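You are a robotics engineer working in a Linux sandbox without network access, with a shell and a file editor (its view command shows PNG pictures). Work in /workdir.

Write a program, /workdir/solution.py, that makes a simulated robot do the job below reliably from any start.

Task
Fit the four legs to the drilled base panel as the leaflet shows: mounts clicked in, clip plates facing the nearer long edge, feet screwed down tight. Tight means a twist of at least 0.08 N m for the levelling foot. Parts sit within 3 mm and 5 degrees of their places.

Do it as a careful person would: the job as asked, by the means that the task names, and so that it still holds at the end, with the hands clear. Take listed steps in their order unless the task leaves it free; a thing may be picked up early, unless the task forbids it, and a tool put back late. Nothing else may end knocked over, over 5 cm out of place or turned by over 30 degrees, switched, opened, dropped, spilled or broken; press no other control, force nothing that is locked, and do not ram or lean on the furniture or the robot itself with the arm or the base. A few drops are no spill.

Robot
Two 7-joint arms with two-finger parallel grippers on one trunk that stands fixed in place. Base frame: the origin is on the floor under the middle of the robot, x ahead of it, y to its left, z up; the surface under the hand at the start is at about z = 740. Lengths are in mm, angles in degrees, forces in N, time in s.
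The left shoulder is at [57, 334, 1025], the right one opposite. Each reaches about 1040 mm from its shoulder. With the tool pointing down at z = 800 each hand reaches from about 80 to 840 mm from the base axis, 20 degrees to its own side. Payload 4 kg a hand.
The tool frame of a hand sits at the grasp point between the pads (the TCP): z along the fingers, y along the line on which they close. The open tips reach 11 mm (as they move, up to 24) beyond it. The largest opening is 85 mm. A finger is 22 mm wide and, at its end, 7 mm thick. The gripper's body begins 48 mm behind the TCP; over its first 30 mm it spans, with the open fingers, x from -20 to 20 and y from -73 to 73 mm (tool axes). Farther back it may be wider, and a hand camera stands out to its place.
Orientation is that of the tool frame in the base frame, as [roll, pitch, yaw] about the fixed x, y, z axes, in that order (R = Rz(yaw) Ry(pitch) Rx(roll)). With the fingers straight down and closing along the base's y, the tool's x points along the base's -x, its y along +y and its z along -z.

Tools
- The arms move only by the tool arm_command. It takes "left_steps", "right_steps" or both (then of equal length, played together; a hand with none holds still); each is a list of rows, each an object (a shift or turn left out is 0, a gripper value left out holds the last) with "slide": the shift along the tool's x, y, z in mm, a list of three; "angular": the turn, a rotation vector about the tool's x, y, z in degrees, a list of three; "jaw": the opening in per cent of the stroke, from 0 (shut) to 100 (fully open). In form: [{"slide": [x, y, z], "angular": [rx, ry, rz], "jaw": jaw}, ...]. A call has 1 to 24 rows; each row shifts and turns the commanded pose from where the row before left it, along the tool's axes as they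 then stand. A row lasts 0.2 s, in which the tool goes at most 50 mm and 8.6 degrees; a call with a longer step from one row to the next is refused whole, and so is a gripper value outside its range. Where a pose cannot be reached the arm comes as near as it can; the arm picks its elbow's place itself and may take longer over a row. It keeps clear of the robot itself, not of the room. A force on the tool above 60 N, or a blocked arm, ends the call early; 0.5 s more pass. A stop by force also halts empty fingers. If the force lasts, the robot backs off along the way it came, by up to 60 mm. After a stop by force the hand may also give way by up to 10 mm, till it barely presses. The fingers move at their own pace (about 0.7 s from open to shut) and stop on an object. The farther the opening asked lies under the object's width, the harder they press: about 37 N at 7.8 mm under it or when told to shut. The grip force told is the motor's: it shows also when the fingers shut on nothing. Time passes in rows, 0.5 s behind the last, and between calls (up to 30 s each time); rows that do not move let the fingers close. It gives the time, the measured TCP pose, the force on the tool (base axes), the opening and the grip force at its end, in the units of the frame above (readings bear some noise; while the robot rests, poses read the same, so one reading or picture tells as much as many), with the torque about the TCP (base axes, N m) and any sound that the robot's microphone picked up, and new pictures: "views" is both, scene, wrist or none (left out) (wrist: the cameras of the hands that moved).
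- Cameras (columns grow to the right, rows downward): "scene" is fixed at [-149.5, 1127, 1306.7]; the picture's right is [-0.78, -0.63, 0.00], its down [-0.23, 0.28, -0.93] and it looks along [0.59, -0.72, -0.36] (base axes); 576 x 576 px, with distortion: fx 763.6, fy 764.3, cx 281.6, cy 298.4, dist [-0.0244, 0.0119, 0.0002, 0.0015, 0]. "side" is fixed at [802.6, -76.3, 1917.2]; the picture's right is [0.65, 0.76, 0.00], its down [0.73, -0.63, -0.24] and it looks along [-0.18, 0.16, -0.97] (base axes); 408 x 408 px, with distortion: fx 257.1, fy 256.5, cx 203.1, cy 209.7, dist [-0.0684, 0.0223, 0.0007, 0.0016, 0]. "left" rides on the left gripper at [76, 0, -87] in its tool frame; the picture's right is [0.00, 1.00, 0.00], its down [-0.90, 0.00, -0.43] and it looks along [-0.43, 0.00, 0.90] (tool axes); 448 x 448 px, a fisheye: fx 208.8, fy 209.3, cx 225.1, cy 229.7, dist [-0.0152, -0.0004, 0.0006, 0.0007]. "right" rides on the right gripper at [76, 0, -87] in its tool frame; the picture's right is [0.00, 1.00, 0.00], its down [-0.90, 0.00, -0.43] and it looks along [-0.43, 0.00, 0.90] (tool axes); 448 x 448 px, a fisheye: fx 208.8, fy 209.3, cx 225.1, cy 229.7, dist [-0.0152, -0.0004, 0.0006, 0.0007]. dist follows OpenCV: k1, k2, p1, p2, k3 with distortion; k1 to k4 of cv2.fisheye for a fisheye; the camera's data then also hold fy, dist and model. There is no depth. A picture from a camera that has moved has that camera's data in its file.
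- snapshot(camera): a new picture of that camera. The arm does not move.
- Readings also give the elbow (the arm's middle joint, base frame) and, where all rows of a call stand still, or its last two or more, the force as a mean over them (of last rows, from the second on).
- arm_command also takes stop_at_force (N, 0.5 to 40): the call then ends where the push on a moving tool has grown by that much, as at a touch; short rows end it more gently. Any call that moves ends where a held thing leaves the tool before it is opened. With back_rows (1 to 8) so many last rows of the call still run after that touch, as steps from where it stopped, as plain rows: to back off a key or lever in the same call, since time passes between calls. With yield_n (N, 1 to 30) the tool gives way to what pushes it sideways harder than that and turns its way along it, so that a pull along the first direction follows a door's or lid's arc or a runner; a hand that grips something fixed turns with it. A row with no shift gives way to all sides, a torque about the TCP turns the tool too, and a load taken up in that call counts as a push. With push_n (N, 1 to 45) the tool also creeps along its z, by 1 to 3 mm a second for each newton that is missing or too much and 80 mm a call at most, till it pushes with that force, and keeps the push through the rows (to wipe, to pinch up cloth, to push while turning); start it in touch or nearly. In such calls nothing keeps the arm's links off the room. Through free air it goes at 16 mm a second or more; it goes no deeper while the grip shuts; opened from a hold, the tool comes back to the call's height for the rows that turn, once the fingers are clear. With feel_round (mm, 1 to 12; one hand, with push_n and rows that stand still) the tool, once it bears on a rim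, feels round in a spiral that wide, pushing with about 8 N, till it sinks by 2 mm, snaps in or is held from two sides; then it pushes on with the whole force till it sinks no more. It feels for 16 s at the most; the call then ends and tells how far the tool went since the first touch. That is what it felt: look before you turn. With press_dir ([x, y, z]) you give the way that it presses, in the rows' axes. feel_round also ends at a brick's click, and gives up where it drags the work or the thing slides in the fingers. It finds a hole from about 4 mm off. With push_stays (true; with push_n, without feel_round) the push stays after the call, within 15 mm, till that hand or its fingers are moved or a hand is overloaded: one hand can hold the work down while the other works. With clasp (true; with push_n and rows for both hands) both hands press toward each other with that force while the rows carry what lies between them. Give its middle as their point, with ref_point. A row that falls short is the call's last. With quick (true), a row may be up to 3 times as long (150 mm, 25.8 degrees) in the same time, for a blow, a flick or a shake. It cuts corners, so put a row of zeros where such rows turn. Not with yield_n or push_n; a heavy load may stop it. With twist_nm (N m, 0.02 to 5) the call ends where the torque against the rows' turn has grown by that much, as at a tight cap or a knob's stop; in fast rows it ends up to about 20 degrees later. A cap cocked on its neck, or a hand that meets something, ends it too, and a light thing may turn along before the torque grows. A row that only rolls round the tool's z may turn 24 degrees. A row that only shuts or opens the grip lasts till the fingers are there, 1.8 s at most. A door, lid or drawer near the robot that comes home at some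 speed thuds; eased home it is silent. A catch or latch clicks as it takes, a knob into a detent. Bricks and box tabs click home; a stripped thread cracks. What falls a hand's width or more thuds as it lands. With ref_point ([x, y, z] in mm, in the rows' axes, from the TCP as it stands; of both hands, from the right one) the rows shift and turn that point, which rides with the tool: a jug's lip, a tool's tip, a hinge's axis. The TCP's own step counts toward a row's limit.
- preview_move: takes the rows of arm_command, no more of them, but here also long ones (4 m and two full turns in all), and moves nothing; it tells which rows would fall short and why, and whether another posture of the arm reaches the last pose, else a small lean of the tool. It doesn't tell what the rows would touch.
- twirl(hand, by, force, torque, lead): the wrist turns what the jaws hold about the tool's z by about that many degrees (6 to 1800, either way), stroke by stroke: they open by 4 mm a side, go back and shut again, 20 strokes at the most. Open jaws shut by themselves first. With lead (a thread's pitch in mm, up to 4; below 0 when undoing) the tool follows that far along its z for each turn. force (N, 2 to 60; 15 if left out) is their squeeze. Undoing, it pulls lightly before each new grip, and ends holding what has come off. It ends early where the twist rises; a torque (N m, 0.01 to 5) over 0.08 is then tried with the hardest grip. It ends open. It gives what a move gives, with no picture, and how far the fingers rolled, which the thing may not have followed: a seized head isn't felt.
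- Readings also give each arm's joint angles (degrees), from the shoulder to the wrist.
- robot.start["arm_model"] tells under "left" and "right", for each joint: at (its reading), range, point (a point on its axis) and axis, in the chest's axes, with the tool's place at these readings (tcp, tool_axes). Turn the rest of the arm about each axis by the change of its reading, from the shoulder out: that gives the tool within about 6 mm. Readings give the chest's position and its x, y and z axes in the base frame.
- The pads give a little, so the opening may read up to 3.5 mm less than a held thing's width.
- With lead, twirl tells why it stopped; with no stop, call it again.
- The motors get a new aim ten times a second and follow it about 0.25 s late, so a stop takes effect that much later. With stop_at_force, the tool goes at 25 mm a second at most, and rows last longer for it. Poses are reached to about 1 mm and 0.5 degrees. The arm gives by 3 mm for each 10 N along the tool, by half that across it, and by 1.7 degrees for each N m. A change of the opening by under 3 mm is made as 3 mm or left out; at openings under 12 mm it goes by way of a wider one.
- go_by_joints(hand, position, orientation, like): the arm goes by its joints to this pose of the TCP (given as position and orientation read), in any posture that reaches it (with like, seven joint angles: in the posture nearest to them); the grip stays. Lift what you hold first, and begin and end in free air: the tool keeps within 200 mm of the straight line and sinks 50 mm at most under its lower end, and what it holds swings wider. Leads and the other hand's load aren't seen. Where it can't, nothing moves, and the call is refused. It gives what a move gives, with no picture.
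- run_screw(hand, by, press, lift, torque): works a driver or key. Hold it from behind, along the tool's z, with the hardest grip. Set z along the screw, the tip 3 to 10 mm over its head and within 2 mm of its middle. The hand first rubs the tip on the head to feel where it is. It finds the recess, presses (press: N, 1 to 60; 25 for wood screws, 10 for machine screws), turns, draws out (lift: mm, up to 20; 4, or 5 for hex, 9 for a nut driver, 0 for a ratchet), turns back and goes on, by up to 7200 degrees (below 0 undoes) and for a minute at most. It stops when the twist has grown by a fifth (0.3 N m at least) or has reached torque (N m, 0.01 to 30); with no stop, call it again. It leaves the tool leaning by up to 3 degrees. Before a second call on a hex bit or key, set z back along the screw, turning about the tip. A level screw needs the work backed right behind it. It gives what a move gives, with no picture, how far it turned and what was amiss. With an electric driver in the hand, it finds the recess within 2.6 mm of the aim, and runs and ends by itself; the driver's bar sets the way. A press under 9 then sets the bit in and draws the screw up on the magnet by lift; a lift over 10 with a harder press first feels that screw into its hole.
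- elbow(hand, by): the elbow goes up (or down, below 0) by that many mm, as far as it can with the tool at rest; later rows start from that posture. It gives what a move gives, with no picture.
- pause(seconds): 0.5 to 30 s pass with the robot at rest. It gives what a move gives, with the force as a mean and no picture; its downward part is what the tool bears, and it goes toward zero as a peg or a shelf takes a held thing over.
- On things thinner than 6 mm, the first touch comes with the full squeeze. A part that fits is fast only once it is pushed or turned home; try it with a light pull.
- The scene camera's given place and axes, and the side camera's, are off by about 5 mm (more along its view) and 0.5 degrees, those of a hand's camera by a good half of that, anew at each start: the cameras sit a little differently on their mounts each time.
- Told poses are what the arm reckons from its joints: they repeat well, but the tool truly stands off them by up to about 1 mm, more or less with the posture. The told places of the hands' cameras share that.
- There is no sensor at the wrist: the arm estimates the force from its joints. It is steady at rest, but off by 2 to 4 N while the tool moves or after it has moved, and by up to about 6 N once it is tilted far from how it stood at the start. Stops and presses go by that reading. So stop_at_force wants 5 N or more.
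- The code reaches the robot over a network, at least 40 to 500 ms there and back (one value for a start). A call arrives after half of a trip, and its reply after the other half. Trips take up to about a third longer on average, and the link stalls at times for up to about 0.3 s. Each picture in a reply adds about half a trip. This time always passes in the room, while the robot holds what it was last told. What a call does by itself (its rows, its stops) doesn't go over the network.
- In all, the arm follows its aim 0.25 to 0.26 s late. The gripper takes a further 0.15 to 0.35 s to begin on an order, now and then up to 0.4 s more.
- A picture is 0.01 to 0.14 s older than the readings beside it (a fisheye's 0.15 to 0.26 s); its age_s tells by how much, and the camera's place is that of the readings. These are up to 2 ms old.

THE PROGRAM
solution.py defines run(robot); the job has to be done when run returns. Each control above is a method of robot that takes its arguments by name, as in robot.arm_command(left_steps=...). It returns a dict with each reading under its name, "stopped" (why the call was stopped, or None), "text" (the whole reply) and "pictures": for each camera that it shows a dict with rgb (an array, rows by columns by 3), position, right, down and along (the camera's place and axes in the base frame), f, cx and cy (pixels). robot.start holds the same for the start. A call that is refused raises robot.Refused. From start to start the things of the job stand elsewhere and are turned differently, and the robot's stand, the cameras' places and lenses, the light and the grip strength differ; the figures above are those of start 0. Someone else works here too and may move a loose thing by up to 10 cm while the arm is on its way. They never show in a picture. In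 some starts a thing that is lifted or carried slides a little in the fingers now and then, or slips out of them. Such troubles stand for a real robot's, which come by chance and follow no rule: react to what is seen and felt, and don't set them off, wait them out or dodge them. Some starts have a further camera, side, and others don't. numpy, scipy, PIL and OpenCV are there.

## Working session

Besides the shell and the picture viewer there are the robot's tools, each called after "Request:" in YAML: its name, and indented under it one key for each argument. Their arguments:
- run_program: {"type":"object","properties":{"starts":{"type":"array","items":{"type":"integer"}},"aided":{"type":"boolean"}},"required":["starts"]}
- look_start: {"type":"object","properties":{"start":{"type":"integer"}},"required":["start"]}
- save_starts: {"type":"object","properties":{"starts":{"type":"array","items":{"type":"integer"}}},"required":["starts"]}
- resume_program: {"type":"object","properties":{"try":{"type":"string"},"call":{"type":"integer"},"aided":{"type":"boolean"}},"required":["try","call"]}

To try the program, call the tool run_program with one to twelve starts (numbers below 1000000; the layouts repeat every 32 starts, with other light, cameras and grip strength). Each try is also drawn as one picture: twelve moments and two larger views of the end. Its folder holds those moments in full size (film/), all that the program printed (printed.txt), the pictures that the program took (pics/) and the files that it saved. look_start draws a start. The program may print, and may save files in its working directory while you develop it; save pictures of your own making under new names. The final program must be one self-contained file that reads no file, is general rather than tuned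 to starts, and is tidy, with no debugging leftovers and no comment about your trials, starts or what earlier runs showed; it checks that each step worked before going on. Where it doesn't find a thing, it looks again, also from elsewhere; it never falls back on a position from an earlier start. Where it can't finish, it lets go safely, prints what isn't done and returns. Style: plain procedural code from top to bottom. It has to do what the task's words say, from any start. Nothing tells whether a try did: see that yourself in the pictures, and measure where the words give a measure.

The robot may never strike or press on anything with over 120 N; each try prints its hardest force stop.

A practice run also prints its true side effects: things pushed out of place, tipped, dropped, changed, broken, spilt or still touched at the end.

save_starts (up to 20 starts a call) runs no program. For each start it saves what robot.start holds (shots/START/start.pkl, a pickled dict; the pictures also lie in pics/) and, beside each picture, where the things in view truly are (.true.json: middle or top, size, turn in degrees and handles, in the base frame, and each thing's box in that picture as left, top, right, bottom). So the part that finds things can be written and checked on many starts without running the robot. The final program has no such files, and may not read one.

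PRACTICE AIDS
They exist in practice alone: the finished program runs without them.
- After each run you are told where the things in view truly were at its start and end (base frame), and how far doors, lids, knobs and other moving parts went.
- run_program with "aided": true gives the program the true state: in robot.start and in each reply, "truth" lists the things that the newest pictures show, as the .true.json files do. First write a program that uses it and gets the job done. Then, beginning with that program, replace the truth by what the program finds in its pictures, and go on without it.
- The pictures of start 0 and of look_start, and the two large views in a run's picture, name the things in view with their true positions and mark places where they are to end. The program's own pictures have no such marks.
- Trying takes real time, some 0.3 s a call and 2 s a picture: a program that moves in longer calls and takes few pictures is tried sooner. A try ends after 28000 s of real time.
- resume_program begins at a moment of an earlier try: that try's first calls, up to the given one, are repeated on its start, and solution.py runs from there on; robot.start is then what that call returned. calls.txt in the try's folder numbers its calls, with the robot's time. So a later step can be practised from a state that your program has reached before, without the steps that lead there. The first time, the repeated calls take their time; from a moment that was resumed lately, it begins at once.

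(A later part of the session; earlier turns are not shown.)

View /workdir/v/a.png

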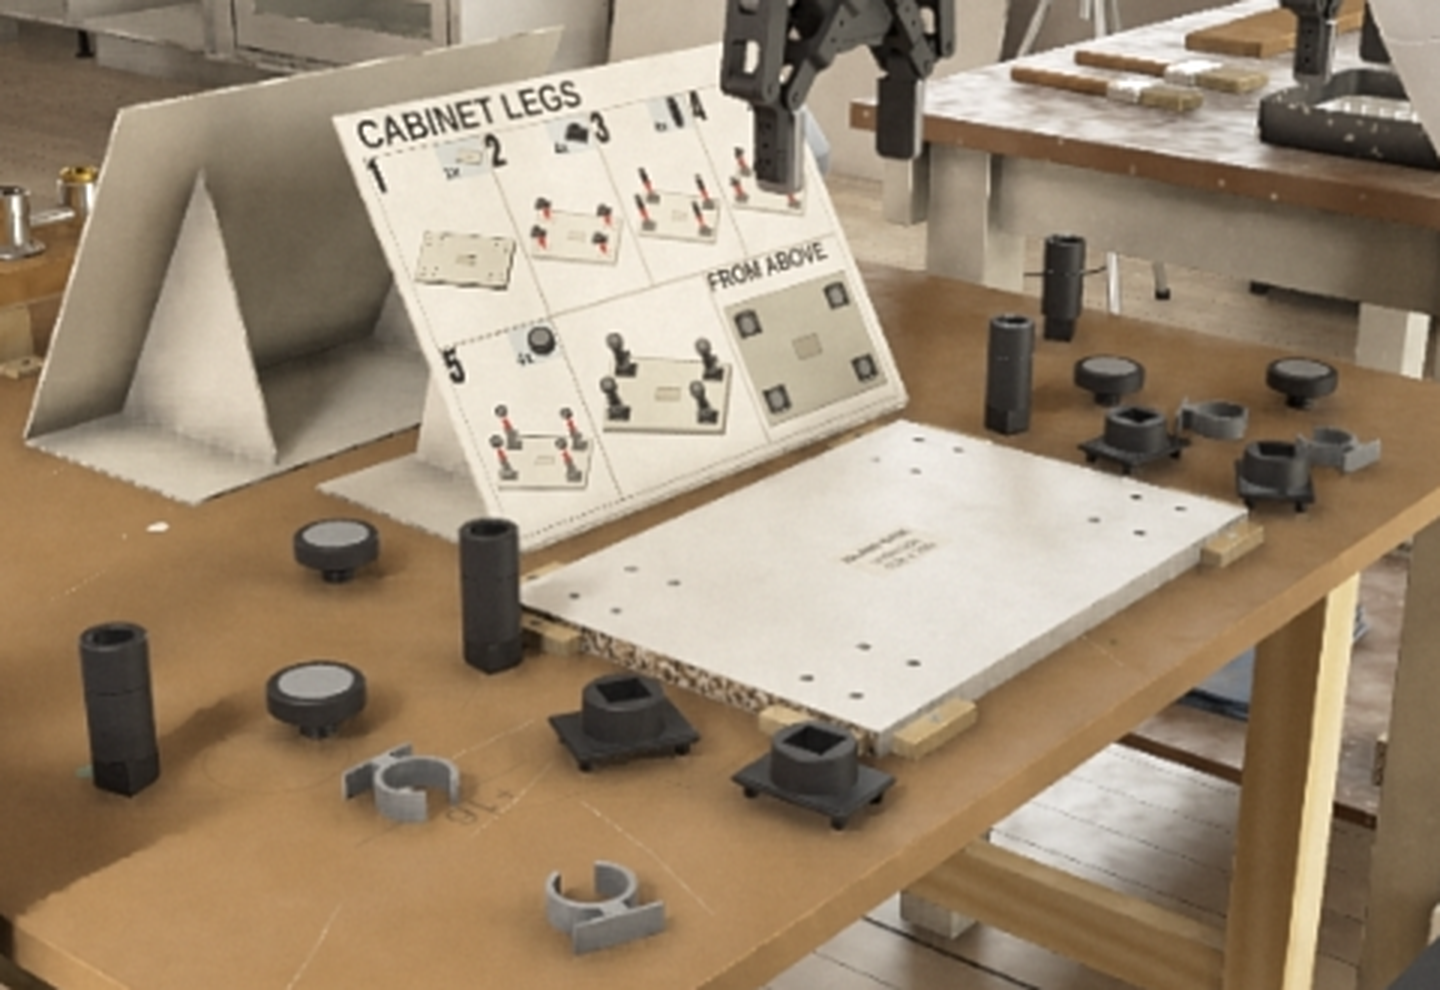

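View /workdir/v/b.png

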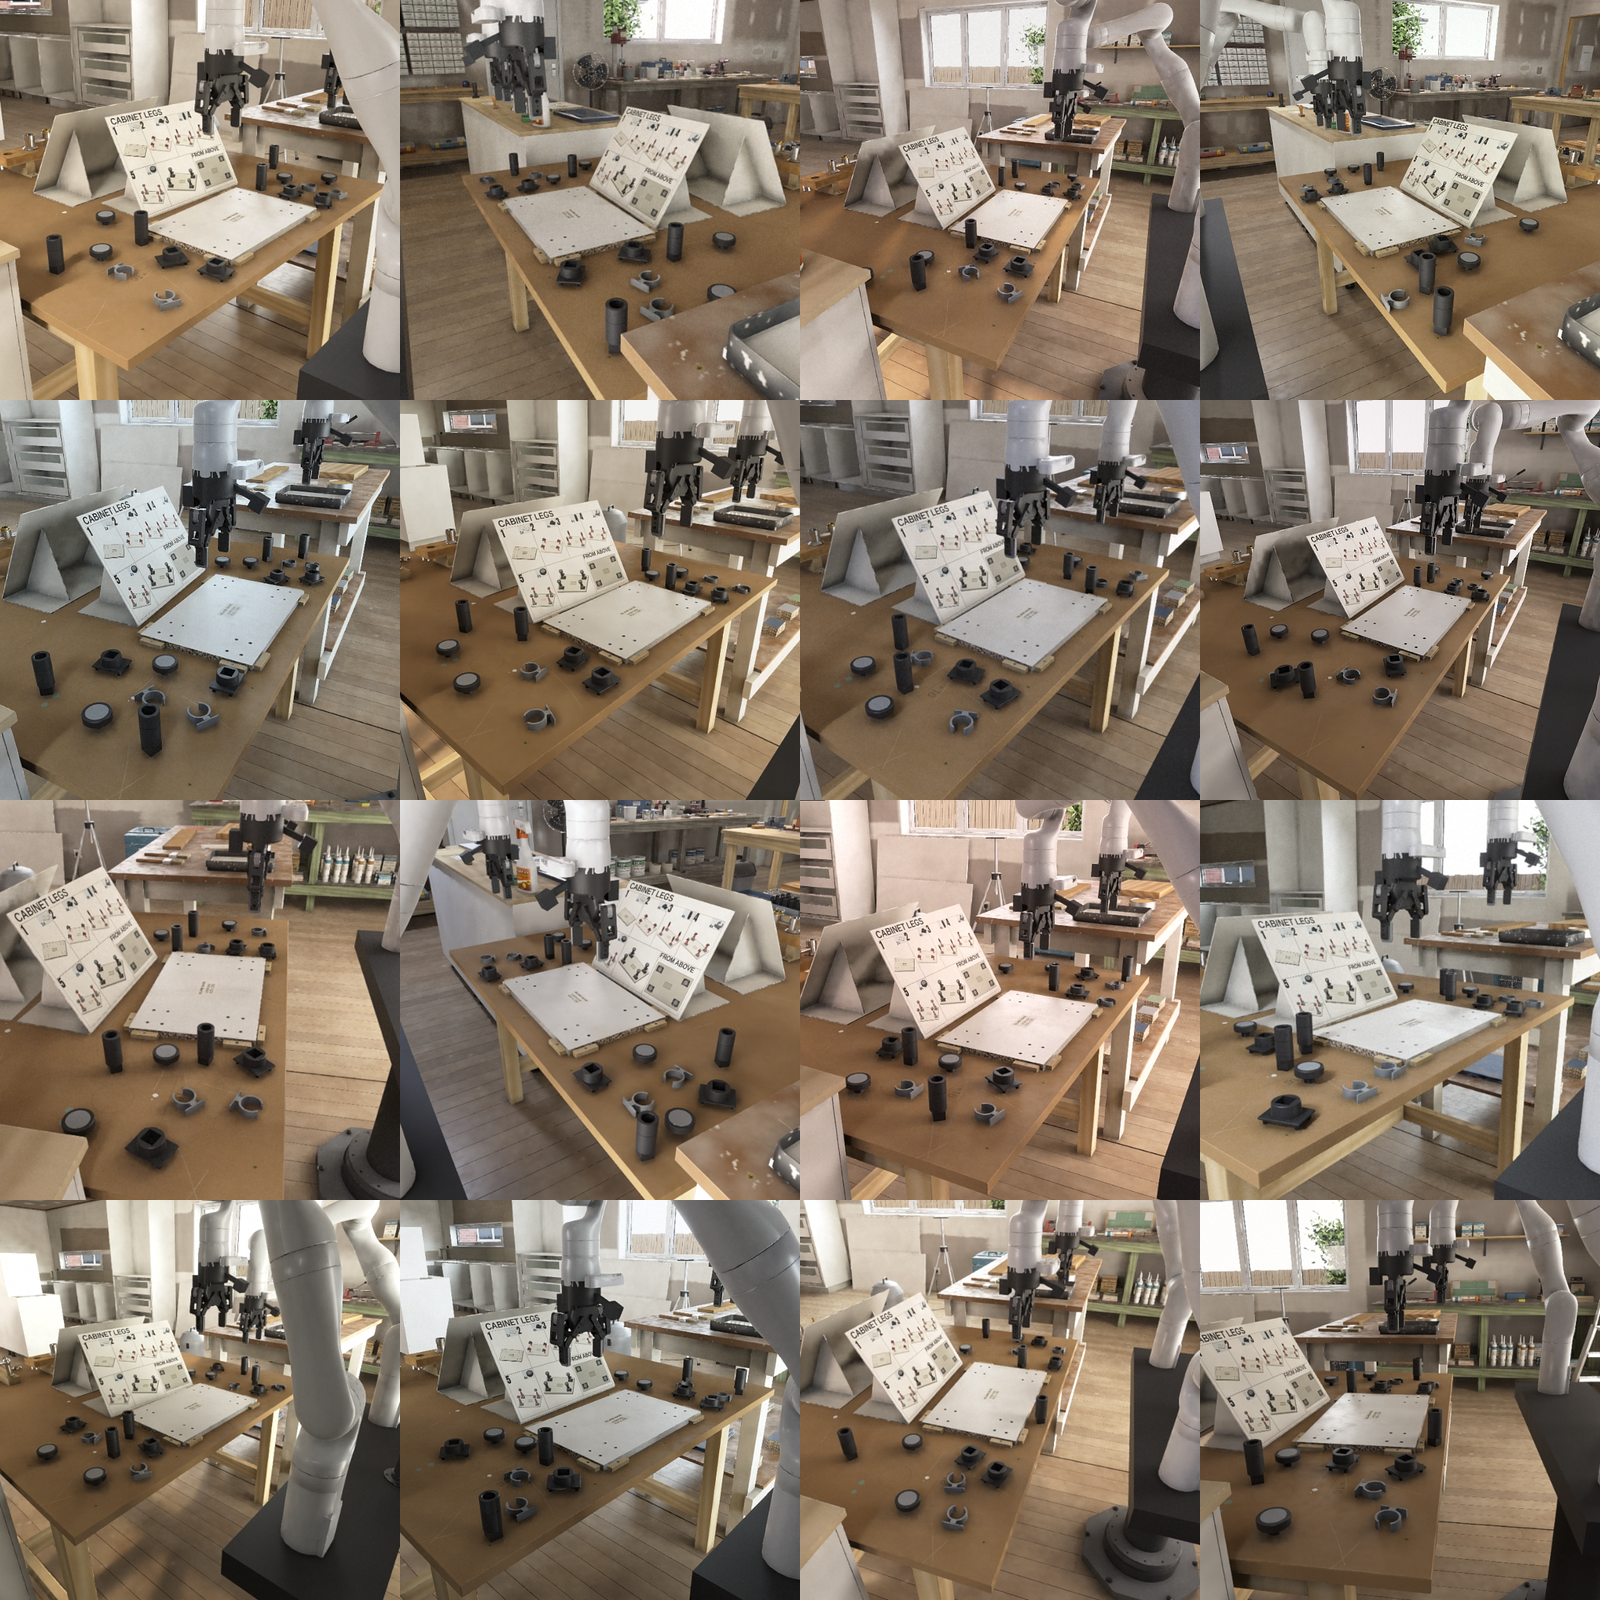

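```bash
cd /workdir; python3 -c "
import json,glob,pickle
import numpy as np
for s in range(32):
    T={}
    for f in glob.glob(f'shots/{s}/pics/*.true.json'):
        for t in json.load(open(f))['things']:
            T[(t['name'],tuple(t['centre']))]=t
    d=pickle.load(open(f'shots/{s}/start.pkl','rb'))
    print(s,len(T),list(d['pictures']),d['left_position'],d['left_orientation'],d['right_position'],d['right_orientation'],d['chest position'], set(tuple(t['size']) for t in T.values()), set(t['foot_top_z'][0] for t in T.values()))
    for n in ['leg mount','leg tube','kickboard clip','levelling foot']:
        print('   ',n[-5:],sorted([(int(t['centre'][1]),int(t['centre'][0])) for t in T.values() if t['name']==n]), end='')
    print()
"; cat shots/5/pics/000_left.json; echo; cat shots/5/pics/000_right.json; echo;  cat shots/9/pics/000_right.json
```

```text
0 16 ['scene', 'right', 'left', 'side'] [462.1, 285.8, 1075.7] [180.0, 0.1, -180.0] [425.5, -174.9, 1062.6] [-180.0, 0.0, -180.0] [0.1, -0.2, 1024.7] {(46.0, 49.0, 16.0), (70.0, 52.0, 34.0), (54.0, 54.0, 30.0), (34.0, 34.0, 85.0)} {740.0}
    mount [(-258, 592), (-257, 482), (292, 465), (311, 577)]     tube [(-480, 789), (-253, 697), (283, 703), (508, 746)]     clip [(-355, 581), (-354, 484), (424, 624), (449, 472)]     foot [(-448, 556), (-357, 672), (255, 866), (403, 716)]
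1 16 ['scene', 'right', 'left', 'side'] [485.5, 244.2, 1065.7] [180.0, 0.0, 180.0] [426.7, -171.2, 1082.7] [-180.0, 0.0, -180.0] [-0.0, -0.1, 1024.9] {(46.0, 49.0, 16.0), (70.0, 52.0, 34.0), (54.0, 54.0, 30.0), (34.0, 34.0, 85.0)} {740.0}
    mount [(-209, 483), (-197, 643), (368, 466), (382, 579)]     tube [(-433, 463), (-244, 719), (447, 774), (579, 587)]     clip [(-389, 575), (-301, 610), (510, 651), (541, 476)]     foot [(-423, 691), (-254, 858), (399, 678), (513, 858)]
2 16 ['scene', 'right', 'left', 'side'] [416.6, 194.8, 1080.9] [180.0, 0.0, 180.0] [510.8, -187.7, 1003.4] [180.0, 0.1, 179.9] [0.1, 0.1, 1024.6] {(46.0, 49.0, 16.0), (70.0, 52.0, 34.0), (54.0, 54.0, 30.0), (34.0, 34.0, 85.0)} {740.0}
    mount [(-262, 467), (-249, 571), (311, 577), (337, 469)]     tube [(-408, 782), (-269, 790), (279, 644), (507, 660)]     clip [(-388, 472), (-362, 573), (410, 576), (440, 456)]     foot [(-473, 513), (-246, 691), (418, 710), (553, 797)]
3 16 ['scene', 'right', 'left', 'side'] [522.6, 304.9, 997.5] [-180.0, 0.0, -180.0] [442.4, -125.5, 1051.9] [-180.0, 0.0, -180.0] [-0.1, 0.1, 1024.9] {(46.0, 49.0, 16.0), (70.0, 52.0, 34.0), (54.0, 54.0, 30.0), (34.0, 34.0, 85.0)} {740.0}
    mount [(-278, 546), (-245, 638), (281, 448), (303, 556)]     tube [(-483, 460), (-371, 503), (340, 699), (494, 834)]     clip [(-374, 428), (-251, 745), (400, 466), (440, 586)]     foot [(-346, 638), (-277, 921), (524, 605), (528, 715)]
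4 16 ['scene', 'right', 'left', 'side'] [539.7, 318.3, 1000.2] [-180.0, 0.0, 180.0] [500.2, -210.6, 1057.7] [180.0, 0.1, -179.9] [-0.1, -0.2, 1024.8] {(46.0, 49.0, 16.0), (70.0, 52.0, 34.0), (54.0, 54.0, 30.0), (34.0, 34.0, 85.0)} {740.0}
    mount [(-246, 470), (-199, 567), (351, 491), (407, 733)]     tube [(-448, 552), (-359, 654), (531, 796), (563, 531)]     clip [(-351, 494), (-349, 574), (460, 494), (463, 597)]     foot [(-270, 681), (-235, 768), (370, 623), (557, 646)]
5 16 ['scene', 'right', 'left', 'side'] [412.2, 203.4, 1081.1] [179.9, -0.1, -179.9] [475.9, -261.7, 1068.5] [-180.0, 0.0, -180.0] [0.0, 0.1, 1024.9] {(46.0, 49.0, 16.0), (70.0, 52.0, 34.0), (54.0, 54.0, 30.0), (34.0, 34.0, 85.0)} {740.0}
    mount [(-310, 523), (-302, 617), (258, 607), (280, 504)]     tube [(-373, 850), (-282, 687), (265, 783), (338, 930)]     clip [(-440, 618), (-421, 497), (351, 643), (443, 517)]     foot [(-399, 716), (-306, 775), (432, 850), (479, 694)]
6 16 ['scene', 'right', 'left', 'side'] [477.0, 260.1, 1035.9] [-180.0, 0.0, 179.9] [502.8, -205.9, 987.6] [180.0, 0.0, -180.0] [0.0, 0.0, 1024.7] {(46.0, 49.0, 16.0), (70.0, 52.0, 34.0), (54.0, 54.0, 30.0), (34.0, 34.0, 85.0)} {740.0}
    mount [(-438, 900), (-294, 454), (331, 571), (349, 468)]     tube [(-296, 650), (-227, 539), (326, 773), (441, 644)]     clip [(-434, 467), (-304, 543), (341, 695), (456, 479)]     foot [(-405, 679), (-298, 828), (451, 761), (525, 624)]
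7 16 ['scene', 'right', 'left', 'side'] [433.3, 153.3, 1068.0] [-180.0, 0.0, 180.0] [481.7, -252.7, 1030.1] [180.0, 0.1, 179.9] [-0.1, -0.1, 1024.9] {(46.0, 49.0, 16.0), (70.0, 52.0, 34.0), (54.0, 54.0, 30.0), (34.0, 34.0, 85.0)} {740.0}
    mount [(-347, 563), (-343, 447), (206, 513), (383, 720)]     tube [(-404, 685), (-328, 713), (345, 891), (390, 633)]     clip [(-446, 577), (-428, 499), (295, 590), (312, 478)]     foot [(-569, 483), (-501, 711), (204, 768), (247, 894)]
8 16 ['scene', 'right', 'left', 'side'] [486.0, 242.8, 1046.1] [180.0, 0.0, 180.0] [509.8, -189.3, 1012.1] [179.9, 0.1, 179.9] [-0.2, -0.1, 1024.8] {(46.0, 49.0, 16.0), (70.0, 52.0, 34.0), (54.0, 54.0, 30.0), (34.0, 34.0, 85.0)} {740.0}
    mount [(-205, 559), (-194, 463), (353, 464), (595, 605)]     tube [(-309, 715), (-171, 738), (355, 560), (412, 732)]     clip [(-368, 499), (-199, 657), (472, 466), (480, 573)]     foot [(-379, 601), (-252, 810), (372, 637), (577, 734)]
9 16 ['scene', 'right', 'left', 'side'] [491.1, 232.2, 1017.0] [-180.0, 0.0, 180.0] [487.7, -239.1, 1013.5] [-180.0, 0.1, 180.0] [0.0, 0.0, 1024.8] {(46.0, 49.0, 16.0), (70.0, 52.0, 34.0), (54.0, 54.0, 30.0), (34.0, 34.0, 85.0)} {740.0}
    mount [(-464, 640), (-289, 463), (312, 451), (321, 598)]     tube [(-498, 439), (-388, 734), (274, 705), (357, 682)]     clip [(-400, 502), (-376, 612), (419, 574), (446, 491)]     foot [(-485, 524), (-290, 597), (367, 830), (489, 785)]
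10 16 ['scene', 'right', 'left', 'side'] [519.0, 160.4, 996.1] [180.0, 0.0, -179.8] [476.7, -261.6, 1023.8] [-180.0, 0.0, 179.9] [0.0, -0.0, 1024.9] {(46.0, 49.0, 16.0), (70.0, 52.0, 34.0), (54.0, 54.0, 30.0), (34.0, 34.0, 85.0)} {740.0}
    mount [(-455, 586), (-267, 556), (314, 824), (333, 516)]     tube [(-485, 458), (-289, 643), (340, 750), (502, 571)]     clip [(-400, 473), (-239, 455), (450, 680), (456, 489)]     foot [(-443, 708), (-378, 857), (328, 650), (493, 774)]
11 16 ['scene', 'right', 'left', 'side'] [509.6, 189.2, 989.3] [-180.0, 0.0, -180.0] [500.6, -212.2, 1044.7] [-180.0, 0.1, 180.0] [0.1, -0.2, 1024.7] {(46.0, 49.0, 16.0), (70.0, 52.0, 34.0), (54.0, 54.0, 30.0), (34.0, 34.0, 85.0)} {740.0}
    mount [(-284, 567), (-260, 462), (340, 762), (517, 475)]     tube [(-346, 743), (-290, 686), (297, 683), (383, 643)]     clip [(-385, 543), (-379, 456), (283, 470), (385, 453)]     foot [(-364, 659), (-294, 860), (307, 882), (397, 560)]
12 16 ['scene', 'right', 'left', 'side'] [433.2, 154.9, 1080.3] [-180.0, 0.0, 180.0] [509.1, -189.5, 981.2] [-180.0, 0.0, -180.0] [-0.1, 0.1, 1025.1] {(46.0, 49.0, 16.0), (70.0, 52.0, 34.0), (54.0, 54.0, 30.0), (34.0, 34.0, 85.0)} {740.0}
    mount [(-417, 826), (-282, 513), (311, 516), (380, 807)]     tube [(-451, 690), (-361, 578), (300, 624), (395, 575)]     clip [(-376, 469), (-262, 621), (387, 701), (403, 461)]     foot [(-287, 763), (-262, 868), (498, 511), (518, 703)]
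13 16 ['scene', 'right', 'left', 'side'] [510.2, 351.9, 998.5] [-180.0, 0.0, -179.9] [443.3, -122.8, 1067.3] [180.0, 0.0, 179.9] [0.0, 0.0, 1024.8] {(46.0, 49.0, 16.0), (70.0, 52.0, 34.0), (54.0, 54.0, 30.0), (34.0, 34.0, 85.0)} {740.0}
    mount [(-194, 590), (-169, 476), (435, 485), (520, 775)]     tube [(-339, 468), (-334, 664), (397, 584), (626, 458)]     clip [(-271, 630), (-260, 484), (485, 571), (552, 482)]     foot [(-184, 847), (-157, 722), (395, 663), (417, 761)]
14 16 ['scene', 'right', 'left', 'side'] [482.8, 249.2, 1033.9] [180.0, -0.1, 179.6] [443.3, -120.7, 1066.6] [-180.0, 0.0, 180.0] [-0.0, 0.0, 1024.7] {(46.0, 49.0, 16.0), (70.0, 52.0, 34.0), (54.0, 54.0, 30.0), (34.0, 34.0, 85.0)} {740.0}
    mount [(-361, 553), (-171, 450), (428, 558), (465, 475)]     tube [(-368, 800), (-128, 569), (205, 426), (514, 855)]     clip [(-312, 461), (-246, 617), (518, 559), (610, 517)]     foot [(-364, 648), (-181, 822), (430, 721), (613, 628)]
15 16 ['scene', 'right', 'left', 'side'] [511.9, 183.3, 1019.9] [180.0, 0.0, -180.0] [432.7, -155.2, 1053.2] [179.9, -0.1, 179.9] [-0.0, 0.1, 1024.7] {(46.0, 49.0, 16.0), (70.0, 52.0, 34.0), (54.0, 54.0, 30.0), (34.0, 34.0, 85.0)} {740.0}
    mount [(-275, 642), (-256, 488), (313, 609), (329, 474)]     tube [(-447, 533), (-231, 734), (176, 426), (404, 758)]     clip [(-383, 607), (-349, 471), (417, 526), (505, 477)]     foot [(-419, 713), (-334, 840), (325, 726), (555, 651)]
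16 16 ['scene', 'right', 'left', 'side'] [534.3, 240.7, 993.6] [180.0, 0.0, -180.0] [486.4, -242.6, 1044.7] [-180.0, 0.1, 179.9] [0.0, 0.2, 1024.7] {(46.0, 49.0, 16.0), (70.0, 52.0, 34.0), (54.0, 54.0, 30.0), (34.0, 34.0, 85.0)} {740.0}
    mount [(-311, 463), (-302, 563), (242, 489), (476, 730)]     tube [(-487, 605), (-409, 738), (274, 635), (384, 640)]     clip [(-412, 449), (-318, 654), (339, 491), (359, 576)]     foot [(-543, 774), (-338, 878), (271, 709), (465, 504)]
17 16 ['scene', 'right', 'left', 'side'] [478.5, 258.3, 1057.6] [180.0, 0.0, -180.0] [442.4, -124.7, 1062.9] [-180.0, 0.0, 179.9] [0.0, -0.0, 1024.8] {(46.0, 49.0, 16.0), (70.0, 52.0, 34.0), (54.0, 54.0, 30.0), (34.0, 34.0, 85.0)} {740.0}
    mount [(-379, 575), (-224, 459), (346, 460), (386, 578)]     tube [(-218, 557), (-136, 847), (321, 686), (463, 747)]     clip [(-356, 497), (-284, 578), (500, 649), (520, 475)]     foot [(-403, 765), (-237, 786), (420, 672), (548, 821)]
18 16 ['scene', 'right', 'left', 'side'] [470.5, 271.3, 1077.2] [-179.9, -0.1, -180.0] [430.1, -162.9, 1067.8] [-179.9, 0.0, 179.9] [0.1, -0.1, 1024.7] {(46.0, 49.0, 16.0), (70.0, 52.0, 34.0), (54.0, 54.0, 30.0), (34.0, 34.0, 85.0)} {740.0}
    mount [(-325, 759), (-159, 480), (409, 589), (458, 466)]     tube [(-176, 652), (-150, 597), (363, 892), (438, 752)]     clip [(-308, 463), (-272, 554), (514, 572), (601, 495)]     foot [(-377, 607), (-174, 747), (466, 866), (490, 675)]
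19 16 ['scene', 'right', 'left', 'side'] [484.4, 245.8, 992.5] [-180.0, 0.0, 180.0] [526.6, -134.1, 984.8] [179.9, 0.0, -180.0] [-0.1, 0.1, 1024.9] {(46.0, 49.0, 16.0), (70.0, 52.0, 34.0), (54.0, 54.0, 30.0), (34.0, 34.0, 85.0)} {740.0}
    mount [(-215, 493), (-191, 590), (344, 627), (366, 519)]     tube [(-430, 628), (-316, 722), (355, 700), (366, 764)]     clip [(-388, 523), (-330, 644), (470, 653), (539, 519)]     foot [(-197, 729), (-169, 845), (490, 791), (592, 606)]
20 16 ['scene', 'right', 'left', 'side'] [512.3, 181.2, 1044.3] [-179.9, 0.1, -180.0] [524.3, -236.7, 985.4] [-180.0, 0.0, 180.0] [0.0, 0.1, 1024.7] {(46.0, 49.0, 16.0), (70.0, 52.0, 34.0), (54.0, 54.0, 30.0), (34.0, 34.0, 85.0)} {740.0}
    mount [(-480, 470), (-280, 490), (330, 473), (356, 869)]     tube [(-330, 761), (-297, 611), (79, 426), (291, 562)]     clip [(-382, 483), (-365, 696), (304, 639), (467, 501)]     foot [(-480, 671), (-252, 684), (438, 685), (526, 592)]
21 16 ['scene', 'right', 'left', 'side'] [475.0, 263.6, 1072.3] [-180.0, -0.1, 180.0] [517.1, -167.4, 990.9] [179.9, 0.1, -180.0] [0.1, -0.0, 1024.9] {(46.0, 49.0, 16.0), (70.0, 52.0, 34.0), (54.0, 54.0, 30.0), (34.0, 34.0, 85.0)} {740.0}
    mount [(-471, 475), (-284, 468), (317, 586), (318, 460)]     tube [(-278, 552), (-235, 819), (353, 804), (396, 726)]     clip [(-380, 476), (-332, 622), (332, 719), (422, 500)]     foot [(-451, 653), (-327, 763), (439, 621), (495, 767)]
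22 16 ['scene', 'right', 'left', 'side'] [448.7, 99.4, 1036.8] [-180.0, 0.0, 180.0] [513.3, -359.9, 985.3] [180.0, 0.0, -180.0] [0.1, -0.0, 1024.8] {(46.0, 49.0, 16.0), (70.0, 52.0, 34.0), (54.0, 54.0, 30.0), (34.0, 34.0, 85.0)} {740.0}
    mount [(-333, 485), (-310, 692), (252, 576), (500, 492)]     tube [(-526, 509), (-386, 751), (265, 663), (341, 786)]     clip [(-459, 462), (-432, 667), (271, 481), (387, 530)]     foot [(-526, 743), (-354, 859), (264, 793), (393, 688)]
23 16 ['scene', 'right', 'left', 'side'] [523.7, 344.7, 1012.0] [179.9, 0.0, 180.0] [535.2, -93.4, 1003.2] [-180.0, 0.1, -180.0] [-0.1, -0.0, 1024.7] {(46.0, 49.0, 16.0), (70.0, 52.0, 34.0), (54.0, 54.0, 30.0), (34.0, 34.0, 85.0)} {740.0}
    mount [(-174, 462), (-152, 643), (424, 458), (614, 597)]     tube [(-199, 718), (-125, 881), (227, 425), (410, 733)]     clip [(-291, 463), (-281, 591), (466, 657), (526, 469)]     foot [(-408, 649), (-295, 693), (419, 555), (518, 742)]
24 16 ['scene', 'right', 'left', 'side'] [460.9, 288.4, 1064.7] [-179.9, 0.1, -180.0] [514.5, -175.9, 1025.4] [180.0, 0.1, 179.9] [0.1, 0.1, 1024.7] {(46.0, 49.0, 16.0), (70.0, 52.0, 34.0), (54.0, 54.0, 30.0), (34.0, 34.0, 85.0)} {740.0}
    mount [(-440, 523), (-383, 606), (373, 470), (533, 668)]     tube [(-217, 628), (-201, 488), (318, 670), (408, 697)]     clip [(-287, 558), (-283, 450), (489, 454), (502, 526)]     foot [(-369, 720), (-286, 726), (344, 585), (603, 539)]
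25 16 ['scene', 'right', 'left', 'side'] [507.5, 194.3, 1013.8] [-180.0, 0.0, -180.0] [444.1, -119.8, 1044.4] [180.0, 0.0, 180.0] [0.0, 0.0, 1024.8] {(46.0, 49.0, 16.0), (70.0, 52.0, 34.0), (54.0, 54.0, 30.0), (34.0, 34.0, 85.0)} {740.0}
    mount [(-322, 691), (-233, 472), (348, 469), (357, 625)]     tube [(-446, 667), (-363, 766), (354, 715), (437, 674)]     clip [(-371, 477), (-197, 721), (462, 578), (482, 483)]     foot [(-397, 570), (-233, 904), (391, 843), (544, 695)]
26 16 ['scene', 'right', 'left', 'side'] [492.3, 228.9, 1034.3] [180.0, 0.0, 179.9] [509.7, -187.1, 1043.2] [180.0, 0.0, 180.0] [0.0, 0.2, 1024.8] {(46.0, 49.0, 16.0), (70.0, 52.0, 34.0), (54.0, 54.0, 30.0), (34.0, 34.0, 85.0)} {740.0}
    mount [(-318, 476), (-314, 585), (255, 459), (265, 556)]     tube [(-498, 656), (-380, 840), (284, 762), (445, 775)]     clip [(-416, 654), (-406, 488), (333, 689), (382, 492)]     foot [(-513, 458), (-311, 692), (259, 849), (424, 599)]
27 16 ['scene', 'right', 'left', 'side'] [477.6, 259.0, 1040.6] [180.0, 0.0, -180.0] [482.2, -250.8, 989.8] [180.0, 0.0, 180.0] [0.2, -0.0, 1024.7] {(46.0, 49.0, 16.0), (70.0, 52.0, 34.0), (54.0, 54.0, 30.0), (34.0, 34.0, 85.0)} {740.0}
    mount [(-310, 461), (-297, 621), (250, 711), (269, 491)]     tube [(-522, 547), (-282, 754), (400, 699), (497, 733)]     clip [(-402, 590), (-400, 459), (307, 617), (359, 493)]     foot [(-514, 665), (-356, 785), (380, 881), (476, 512)]
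28 16 ['scene', 'right', 'left', 'side'] [504.7, 201.6, 1008.1] [180.0, 0.0, 180.0] [476.8, -260.8, 1073.6] [180.0, 0.1, 180.0] [-0.1, 0.1, 1025.0] {(46.0, 49.0, 16.0), (70.0, 52.0, 34.0), (54.0, 54.0, 30.0), (34.0, 34.0, 85.0)} {740.0}
    mount [(-220, 473), (-196, 651), (347, 583), (594, 502)]     tube [(-465, 680), (-423, 770), (218, 433), (374, 765)]     clip [(-313, 457), (-300, 696), (450, 479), (451, 650)]     foot [(-435, 504), (-222, 816), (430, 864), (449, 739)]
29 16 ['scene', 'right', 'left', 'side'] [493.9, 226.4, 998.8] [-180.0, 0.0, 179.9] [469.4, -274.0, 1060.0] [-180.0, 0.0, 180.0] [-0.1, -0.0, 1024.7] {(46.0, 49.0, 16.0), (70.0, 52.0, 34.0), (54.0, 54.0, 30.0), (34.0, 34.0, 85.0)} {740.0}
    mount [(-267, 569), (-240, 740), (311, 466), (321, 547)]     tube [(-488, 557), (-396, 663), (323, 634), (366, 723)]     clip [(-414, 482), (-309, 479), (436, 631), (439, 482)]     foot [(-436, 737), (-297, 861), (329, 859), (435, 845)]
30 16 ['scene', 'right', 'left', 'side'] [514.0, 174.1, 1040.4] [-180.0, -0.1, 179.9] [417.5, -192.2, 1075.4] [179.9, 0.1, 180.0] [0.0, 0.1, 1024.6] {(46.0, 49.0, 16.0), (70.0, 52.0, 34.0), (54.0, 54.0, 30.0), (34.0, 34.0, 85.0)} {740.0}
    mount [(-282, 466), (-273, 599), (298, 658), (331, 549)]     tube [(-266, 676), (-224, 747), (92, 430), (198, 429)]     clip [(-404, 560), (-390, 464), (459, 585), (470, 502)]     foot [(-391, 661), (-333, 889), (332, 808), (428, 680)]
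31 16 ['scene', 'right', 'left', 'side'] [525.8, 325.4, 979.2] [-180.0, 0.0, -180.0] [528.3, -127.3, 1018.0] [-180.0, 0.0, -180.0] [-0.0, 0.0, 1024.8] {(46.0, 49.0, 16.0), (70.0, 52.0, 34.0), (54.0, 54.0, 30.0), (34.0, 34.0, 85.0)} {740.0}
    mount [(-285, 585), (-258, 472), (296, 454), (488, 690)]     tube [(-231, 766), (-230, 921), (319, 660), (358, 724)]     clip [(-386, 556), (-383, 472), (317, 531), (407, 595)]     foot [(-447, 670), (-328, 706), (401, 839), (515, 482)]
{"position": [336.9, 202.3, 1167.3], "right": [-0.0006, 1.0, 0.001], "down": [0.9031, 0.0001, 0.4295], "along": [0.4295, 0.0011, -0.9031], "f": 208.8, "cx": 225.1, "cy": 229.7, "fy": 209.3, "dist": [-0.0152, -0.0004, 0.0006, 0.0007], "model": "fisheye", "age_s": 0.207}
{"position": [400.7, -260.6, 1154.7], "right": [0.0006, 1.0, 0.0], "down": [0.9025, -0.0005, 0.4307], "along": [0.4307, -0.0002, -0.9025], "f": 208.8, "cx": 225.1, "cy": 229.7, "fy": 209.3, "dist": [-0.0152, -0.0004, 0.0006, 0.0007], "model": "fisheye", "age_s": 0.215}
{"position": [412.2, -238.8, 1100.0], "right": [-0.0013, 1.0, -0.0005], "down": [0.9028, 0.0013, 0.4301], "along": [0.4301, 0.0001, -0.9028], "f": 208.8, "cx": 225.1, "cy": 229.7, "fy": 209.3, "dist": [-0.0152, -0.0004, 0.0006, 0.0007], "model": "fisheye", "age_s": 0.242}
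```

```bash
cd /workdir; cat > solution.py <<'EOF'
import numpy as np, pickle
from scipy.spatial.transform import Rotation as Rot

def Rof(o): return Rot.from_euler('xyz', o, degrees=True).as_matrix()
DOWN = np.diag([-1.,1.,-1.])
def down(yaw=0, pitch=0): return Rot.from_euler('z',yaw,degrees=True).as_matrix() @ Rot.from_euler('y',-pitch,degrees=True).as_matrix() @ DOWN
S={}
def upd(r):
    S.update({k:v for k,v in r.items() if k!='pictures'}); return r
def pose(h): return np.array(S[h+'_position'],float), Rof(S[h+'_orientation'])
def rows_to(p,R,p1,R1,step=45,ang=8):
    rv=Rot.from_matrix(R.T@R1).as_rotvec()
    n=int(max(1,np.ceil(np.linalg.norm(p1-p)/step),np.ceil(np.degrees(np.linalg.norm(rv))/ang)))
    out=[]
    for i in range(n):
        Ri=R@Rot.from_rotvec(rv*i/n).as_matrix()
        out.append({'slide':(Ri.T@(p1-p)/n).tolist(),'angular':np.degrees(rv/n).tolist()})
    return out
def move(robot,h,p1,R1,views='none'):
    p,R=pose(h)
    rows=rows_to(p,R,np.array(p1,float),R1)
    while rows:
        c,rows=rows[:24],rows[24:]
        r=upd(robot.arm_command(**{h+'_steps':c},views=views if not rows else 'none'))
    print(h,np.round(p1,1),'->',S[h+'_position'],S[h+'_orientation'],S[h+'_joint angles'],S['time'],r['stopped'])
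    return r
LOG=[]
def snap(robot,h):
    r=upd(robot.snapshot(camera=h)); LOG.append(r); return r
def run(robot):
    upd(robot.start)
    print(robot.start.get('truth'))
    print([a for a in dir(robot) if not a.startswith('_')])
    r=move(robot,'left',[480,400,1000],down(),views='wrist'); print(r['text']); print(r.keys())
    for y in (-110,0,110):
        move(robot,'right',[700,y,930],down(0,25)); r=snap(robot,'right')
    print(r['text'])
    for y in (110,0,-110):
        move(robot,'right',[680,y,850],down(0,25)); snap(robot,'right')
    move(robot,'right',[560,0,950],down(0,0)); snap(robot,'right')
    move(robot,'right',[560,0,950],down(0,-25)); snap(robot,'right')
    move(robot,'right',[500,-120,810],down(0,0)); snap(robot,'right')
    move(robot,'right',[482,-257,810],down(0,0)); snap(robot,'right')
    move(robot,'right',[484,-354,800],down(0,0)); snap(robot,'right')
    move(robot,'right',[556,-448,810],down(0,0)); snap(robot,'right')
    move(robot,'right',[556,-448,900],down(0,0))
    move(robot,'right',[697,-253,900],down(0,0))
    move(robot,'right',[697,-253,850],down(0,0)); snap(robot,'right')
    pickle.dump(LOG,open('log.pkl','wb'))
EOF
```

```text
(no output)
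```

Request:
run_program:
  starts: [0]
  aided: true

```text
start 0: the program ran to its end; ended at 28 s after 29 calls; force stops 0; side effects: none; picture: runs/003_start0/film.png
truly, at the start (base frame, mm): leg tube middle [746.0, 508.0, 782.0], turned -77.0 degrees; kickboard clip middle [472.0, 449.0, 748.0], turned -113.0 degrees; leg tube middle [789.0, -480.0, 782.0], turned -68.0 degrees; kickboard clip middle [484.0, -354.0, 748.0], turned -98.0 degrees; leg tube middle [703.0, 283.0, 782.0], turned -8.0 degrees; kickboard clip middle [624.0, 424.0, 748.0], turned 88.0 degrees; leg tube middle [697.0, -253.0, 782.0], turned -13.0 degrees; kickboard clip middle [581.0, -355.0, 748.0], turned 111.0 degrees; leg mount middle [465.0, 292.0, 757.0], turned -177.0 degrees; levelling foot middle [716.0, 403.0, 755.0], turned 165.0 degrees; leg mount middle [482.0, -257.0, 757.0], turned -60.0 degrees; levelling foot middle [556.0, -448.0, 755.0], turned -114.0 degrees; leg mount middle [577.0, 311.0, 757.0], turned -119.0 degrees; levelling foot middle [866.0, 255.0, 755.0], turned -106.0 degrees; leg mount middle [592.0, -258.0, 757.0], turned 81.0 degrees; levelling foot middle [672.0, -357.0, 755.0], turned -117.0 degrees
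truly, at the end (base frame, mm): leg tube middle [746.0, 508.0, 782.0], turned -77.0 degrees; kickboard clip middle [472.0, 449.0, 748.0], turned -113.0 degrees; leg tube middle [789.0, -480.0, 782.0], turned -68.0 degrees; kickboard clip middle [484.0, -354.0, 748.0], turned -98.0 degrees; leg tube middle [703.0, 283.0, 782.0], turned -8.0 degrees; kickboard clip middle [624.0, 424.0, 748.0], turned 88.0 degrees; leg tube middle [697.0, -253.0, 782.0], turned -13.0 degrees; kickboard clip middle [581.0, -355.0, 748.0], turned 111.0 degrees; leg mount middle [465.0, 292.0, 757.0], turned -177.0 degrees; levelling foot middle [716.0, 403.0, 755.0], turned 165.0 degrees; leg mount middle [482.0, -257.0, 757.0], turned -60.0 degrees; levelling foot middle [556.0, -448.0, 755.0], turned -114.0 degrees; leg mount middle [577.0, 311.0, 757.0], turned -119.0 degrees; levelling foot middle [866.0, 255.0, 755.0], turned -106.0 degrees; leg mount middle [592.0, -258.0, 757.0], turned 81.0 degrees; levelling foot middle [672.0, -357.0, 755.0], turned -117.0 degrees
[178.1, -361.1, 1427.9]
left joints allow a turn about the tool's z of: [50.0, -360.0]
chest position: [0.1, -0.2, 1024.7]
chest axes: [[1.0, 0.0001, 0.0], [-0.0001, 1.0, 0.0], [0.0, 0.0, 1.0]]
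dict_keys(['stopped', 'text', 'time', 'left_position', 'left_orientation', 'left_wrist_force', 'left_ft_torque', 'left_finger_gap', 'left_finger_force', 'left_joint angles', 'left_elbow', 'right_position', 'right_orientation', 'right_wrist_force', 'right_ft_torque', 'right_finger_gap', 'right_finger_force', 'right_joint angles', 'right_elbow', "left joints allow a turn about the tool's z of", 'chest position', 'chest axes', 'truth', 'pictures'])
right [ 700 -110  930] -> [700.7, -110.4, 929.9] [-179.9, 24.9, 179.9] [7.5, 44.1, -30.4, 74.3, 43.0, 49.7, 129.6] 4.3 None
right [700   0 930] -> [699.5, 0.7, 930.1] [179.8, 25.1, -179.8] [20.3, 50.3, -28.7, 60.9, 43.7, 57.5, 125.1] 5.7 None
right [700 110 930] -> [700.6, 109.2, 930.6] [180.0, 25.2, 179.9] [33.6, 61.0, -26.9, 36.6, 43.5, 69.8, 126.3] 7.7 None
taken
right [680 110 850] -> [679.1, 111.1, 848.9] [-179.7, 24.8, 180.0] [33.5, 62.1, -24.4, 49.3, 45.7, 58.9, 117.5] 9.5 None
right [680   0 850] -> [680.4, 0.8, 850.2] [179.9, 25.0, -179.9] [22.2, 52.7, -24.0, 70.9, 47.4, 46.4, 116.4] 11.5 None
right [ 680 -110  850] -> [679.2, -110.6, 849.5] [179.8, 25.1, -179.9] [10.2, 46.6, -24.2, 84.7, 49.0, 36.9, 119.8] 12.9 None
right [560   0 950] -> [561.2, 0.4, 950.6] [180.0, 0.3, 179.7] [18.1, 48.8, -37.1, 57.6, 27.6, 81.0, 130.5] 14.6 None
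right [560   0 950] -> [558.9, 0.1, 949.5] [180.0, -22.1, 179.9] [26.5, 67.6, -14.3, 14.1, 1.0, 117.6, 145.9] 16.6 None
right [ 500 -120  810] -> [500.1, -120.4, 810.0] [179.7, 0.1, -179.7] [6.1, 44.5, -31.0, 95.7, 28.9, 47.8, 130.7] 19.1 None
right [ 482 -257  810] -> [481.5, -256.0, 810.1] [179.9, 0.0, 179.9] [-12.2, 39.5, -32.6, 107.6, 30.8, 41.8, 141.9] 20.5 None
right [ 484 -354  800] -> [484.1, -354.2, 800.2] [180.0, 0.1, 179.9] [-25.6, 40.6, -33.0, 108.7, 33.2, 40.4, 152.9] 21.8 None
right [ 556 -448  810] -> [555.9, -448.6, 810.6] [180.0, -0.1, 179.8] [-34.9, 48.4, -36.7, 90.3, 34.0, 53.0, 166.2] 23.0 None
right [ 556 -448  900] -> [555.3, -446.9, 901.4] [-179.7, 0.2, 179.9] [-38.6, 42.3, -44.7, 85.4, 31.7, 65.2, 167.9] 24.1 None
right [ 697 -253  900] -> [696.9, -253.5, 899.0] [-180.0, -0.1, -179.7] [-6.7, 58.1, -39.8, 48.9, 33.2, 81.8, 157.8] 26.6 None
right [ 697 -253  850] -> [696.6, -253.5, 849.2] [-180.0, -0.1, -179.8] [-7.3, 60.6, -38.8, 53.3, 34.3, 75.5, 156.2] 27.6 None
```

```bash
cd /workdir; ls -R runs/003_start0 | head -80; cat runs/003_start0/printed.txt | head -60; cat runs/003_start0/calls.txt | cut -c1-200 | head
```

```text
runs/003_start0:
calls.txt
film
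film.png
log.pkl
pics
printed.txt
solution.py

runs/003_start0/film:
00_0s.png
01_6s.png
02_6s.png
03_12s.png
04_12s.png
05_17s.png
06_17s.png
07_22s.png
08_22s.png
09_28s.png
10_28s.png
11_28s.png

runs/003_start0/pics:
000_left.json
000_left.png
000_right.json
000_right.png
000_scene.json
000_scene.png
000_side.json
000_side.png
001_left.json
001_left.png
003_right.json
003_right.png
006_right.json
006_right.png
008_right.json
008_right.png
010_right.json
010_right.png
013_right.json
013_right.png
015_right.json
015_right.png
017_right.json
017_right.png
020_right.json
020_right.png
022_right.json
022_right.png
024_right.json
024_right.png
027_right.json
027_right.png
029_right.json
029_right.png
034_right.json
034_right.png
[{'name': 'leg tube', 'centre': [746.0, 508.0, 782.0], 'size': [34.0, 34.0, 85.0], 'yaw': -77.0, 'tilt': 0, 'foot_top_z': [740.0, 825.0]}, {'name': 'kickboard clip', 'centre': [472.0, 449.0, 748.0], 'size': [46.0, 49.0, 16.0], 'yaw': -113.0, 'tilt': 0, 'foot_top_z': [740.0, 756.0]}, {'name': 'leg tube', 'centre': [789.0, -480.0, 782.0], 'size': [34.0, 34.0, 85.0], 'yaw': -68.0, 'tilt': 0, 'foot_top_z': [740.0, 825.0]}, {'name': 'kickboard clip', 'centre': [484.0, -354.0, 748.0], 'size': [46.0, 49.0, 16.0], 'yaw': -98.0, 'tilt': 0, 'foot_top_z': [740.0, 756.0]}, {'name': 'leg tube', 'centre': [703.0, 283.0, 782.0], 'size': [34.0, 34.0, 85.0], 'yaw': -8.0, 'tilt': 0, 'foot_top_z': [740.0, 825.0]}, {'name': 'kickboard clip', 'centre': [624.0, 424.0, 748.0], 'size': [46.0, 49.0, 16.0], 'yaw': 88.0, 'tilt': 0, 'foot_top_z': [740.0, 756.0]}, {'name': 'leg tube', 'centre': [697.0, -253.0, 782.0], 'size': [34.0, 34.0, 85.0], 'yaw': -13.0, 'tilt': 0, 'foot_top_z': [740.0, 825.0]}, {'name': 'kickboard clip', 'centre': [581.0, -355.0, 748.0], 'size': [46.0, 49.0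, 16.0], 'yaw': 111.0, 'tilt': 0, 'foot_top_z': [740.0, 756.0]}, {'name': 'leg mount', 'centre': [465.0, 292.0, 757.0], 'size': [70.0, 52.0, 34.0], 'yaw': -177.0, 'tilt': 0, 'foot_top_z': [740.0, 774.0]}, {'name': 'levelling foot', 'centre': [716.0, 403.0, 755.0], 'size': [54.0, 54.0, 30.0], 'yaw': 165.0, 'tilt': 0, 'foot_top_z': [740.0, 770.0]}, {'name': 'leg mount', 'centre': [482.0, -257.0, 757.0], 'size': [70.0, 52.0, 34.0], 'yaw': -60.0, 'tilt': 0, 'foot_top_z': [740.0, 774.0]}, {'name': 'levelling foot', 'centre': [556.0, -448.0, 755.0], 'size': [54.0, 54.0, 30.0], 'yaw': -114.0, 'tilt': 0, 'foot_top_z': [740.0, 770.0]}, {'name': 'leg mount', 'centre': [577.0, 311.0, 757.0], 'size': [70.0, 52.0, 34.0], 'yaw': -119.0, 'tilt': 0, 'foot_top_z': [740.0, 774.0]}, {'name': 'levelling foot', 'centre': [866.0, 255.0, 755.0], 'size': [54.0, 54.0, 30.0], 'yaw': -106.0, 'tilt': 0, 'foot_top_z': [740.0, 770.0]}, {'name': 'leg mount', 'centre': [592.0, -258.0, 757.0], 'size': [70.0, 52.0, 34.0], 'yaw': 81.0, 'tilt': 0, 'foot_top_z': [740.0, 774.0]}, {'name': 'levelling foot', 'centre': [672.0, -357.0, 755.0], 'size': [54.0, 54.0, 30.0], 'yaw': -117.0, 'tilt': 0, 'foot_top_z': [740.0, 770.0]}]
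['Refused', 'start']
left [ 480  400 1000] -> [479.8, 400.2, 999.8] [-179.9, 0.0, -180.0] [-50.4, 32.2, -65.0, 91.6, 29.8, 75.6, 161.2] 1.5 None
time: 1.5
left_position: [479.8, 400.2, 999.8]
left_orientation: [-179.9, 0.0, -180.0]
left_wrist_force: [-1.8, -0.3, 0.9]
left_ft_torque: [0.17, -0.42, -0.05]
left_finger_gap: 85.1
left_finger_force: 0.1
left_joint angles: [-50.4, 32.2, -65.0, 91.6, 29.8, 75.6, 161.2]
left_elbow: [193.0, 505.1, 1384.1]
right_position: [425.5, -174.8, 1062.7]
right_orientation: [-180.0, 0.0, -180.0]
right_wrist_force: [0.2, 0.3, -0.1]
right_ft_torque: [0.02, 0.01, 0.04]
right_finger_gap: 85.1
right_finger_force: 0.1
right_joint angles: [-11.3, 17.4, -46.0, 88.4, 12.7, 79.6, 144.3]
right_elbow: [178.1, -361.1, 1427.9]
left joints allow a turn about the tool's z of: [50.0, -360.0]
chest position: [0.1, -0.2, 1024.7]
chest axes: [[1.0, 0.0001, 0.0], [-0.0001, 1.0, 0.0], [0.0, 0.0, 1.0]]
dict_keys(['stopped', 'text', 'time', 'left_position', 'left_orientation', 'left_wrist_force', 'left_ft_torque', 'left_finger_gap', 'left_finger_force', 'left_joint angles', 'left_elbow', 'right_position', 'right_orientation', 'right_wrist_force', 'right_ft_torque', 'right_finger_gap', 'right_finger_force', 'right_joint angles', 'right_elbow', "left joints allow a turn about the tool's z of", 'chest position', 'chest axes', 'truth', 'pictures'])
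right [ 700 -110  930] -> [700.7, -110.4, 929.9] [-179.9, 24.9, 179.9] [7.5, 44.1, -30.4, 74.3, 43.0, 49.7, 129.6] 4.3 None
right [700   0 930] -> [699.5, 0.7, 930.1] [179.8, 25.1, -179.8] [20.3, 50.3, -28.7, 60.9, 43.7, 57.5, 125.1] 5.7 None
right [700 110 930] -> [700.6, 109.2, 930.6] [180.0, 25.2, 179.9] [33.6, 61.0, -26.9, 36.6, 43.5, 69.8, 126.3] 7.7 None
taken
right [680 110 850] -> [679.1, 111.1, 848.9] [-179.7, 24.8, 180.0] [33.5, 62.1, -24.4, 49.3, 45.7, 58.9, 117.5] 9.5 None
right [680   0 850] -> [680.4, 0.8, 850.2] [179.9, 25.0, -179.9] [22.2, 52.7, -24.0, 70.9, 47.4, 46.4, 116.4] 11.5 None
right [ 680 -110  850] -> [679.2, -110.6, 849.5] [179.8, 25.1, -179.9] [10.2, 46.6, -24.2, 84.7, 49.0, 36.9, 119.8] 12.9 None
right [560   0 950] -> [561.2, 0.4, 950.6] [180.0, 0.3, 179.7] [18.1, 48.8, -37.1, 57.6, 27.6, 81.0, 130.5] 14.6 None
right [560   0 950] -> [558.9, 0.1, 949.5] [180.0, -22.1, 179.9] [26.5, 67.6, -14.3, 14.1, 1.0, 117.6, 145.9] 16.6 None
right [ 500 -120  810] -> [500.1, -120.4, 810.0] [179.7, 0.1, -179.7] [6.1, 44.5, -31.0, 95.7, 28.9, 47.8, 130.7] 19.1 None
right [ 482 -257  810] -> [481.5, -256.0, 810.1] [179.9, 0.0, 179.9] [-12.2, 39.5, -32.6, 107.6, 30.8, 41.8, 141.9] 20.5 None
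right [ 484 -354  800] -> [484.1, -354.2, 800.2] [180.0, 0.1, 179.9] [-25.6, 40.6, -33.0, 108.7, 33.2, 40.4, 152.9] 21.8 None
right [ 556 -448  810] -> [555.9, -448.6, 810.6] [180.0, -0.1, 179.8] [-34.9, 48.4, -36.7, 90.3, 34.0, 53.0, 166.2] 23.0 None
right [ 556 -448  900] -> [555.3, -446.9, 901.4] [-179.7, 0.2, 179.9] [-38.6, 42.3, -44.7, 85.4, 31.7, 65.2, 167.9] 24.1 None
right [ 697 -253  900] -> [696.9, -253.5, 899.0] [-180.0, -0.1, -179.7] [-6.7, 58.1, -39.8, 48.9, 33.2, 81.8, 157.8] 26.6 None
right [ 697 -253  850] -> [696.6, -253.5, 849.2] [-180.0, -0.1, -179.8] [-7.3, 60.6, -38.8, 53.3, 34.3, 75.5, 156.2] 27.6 None
1 1.5 s arm_command
2 4.3 s arm_command
3 4.3 s snapshot
4 5.7 s arm_command
5 5.7 s snapshot
6 7.7 s arm_command
7 7.7 s snapshot
8 9.5 s arm_command
9 9.6 s snapshot
10 11.5 s arm_command
```

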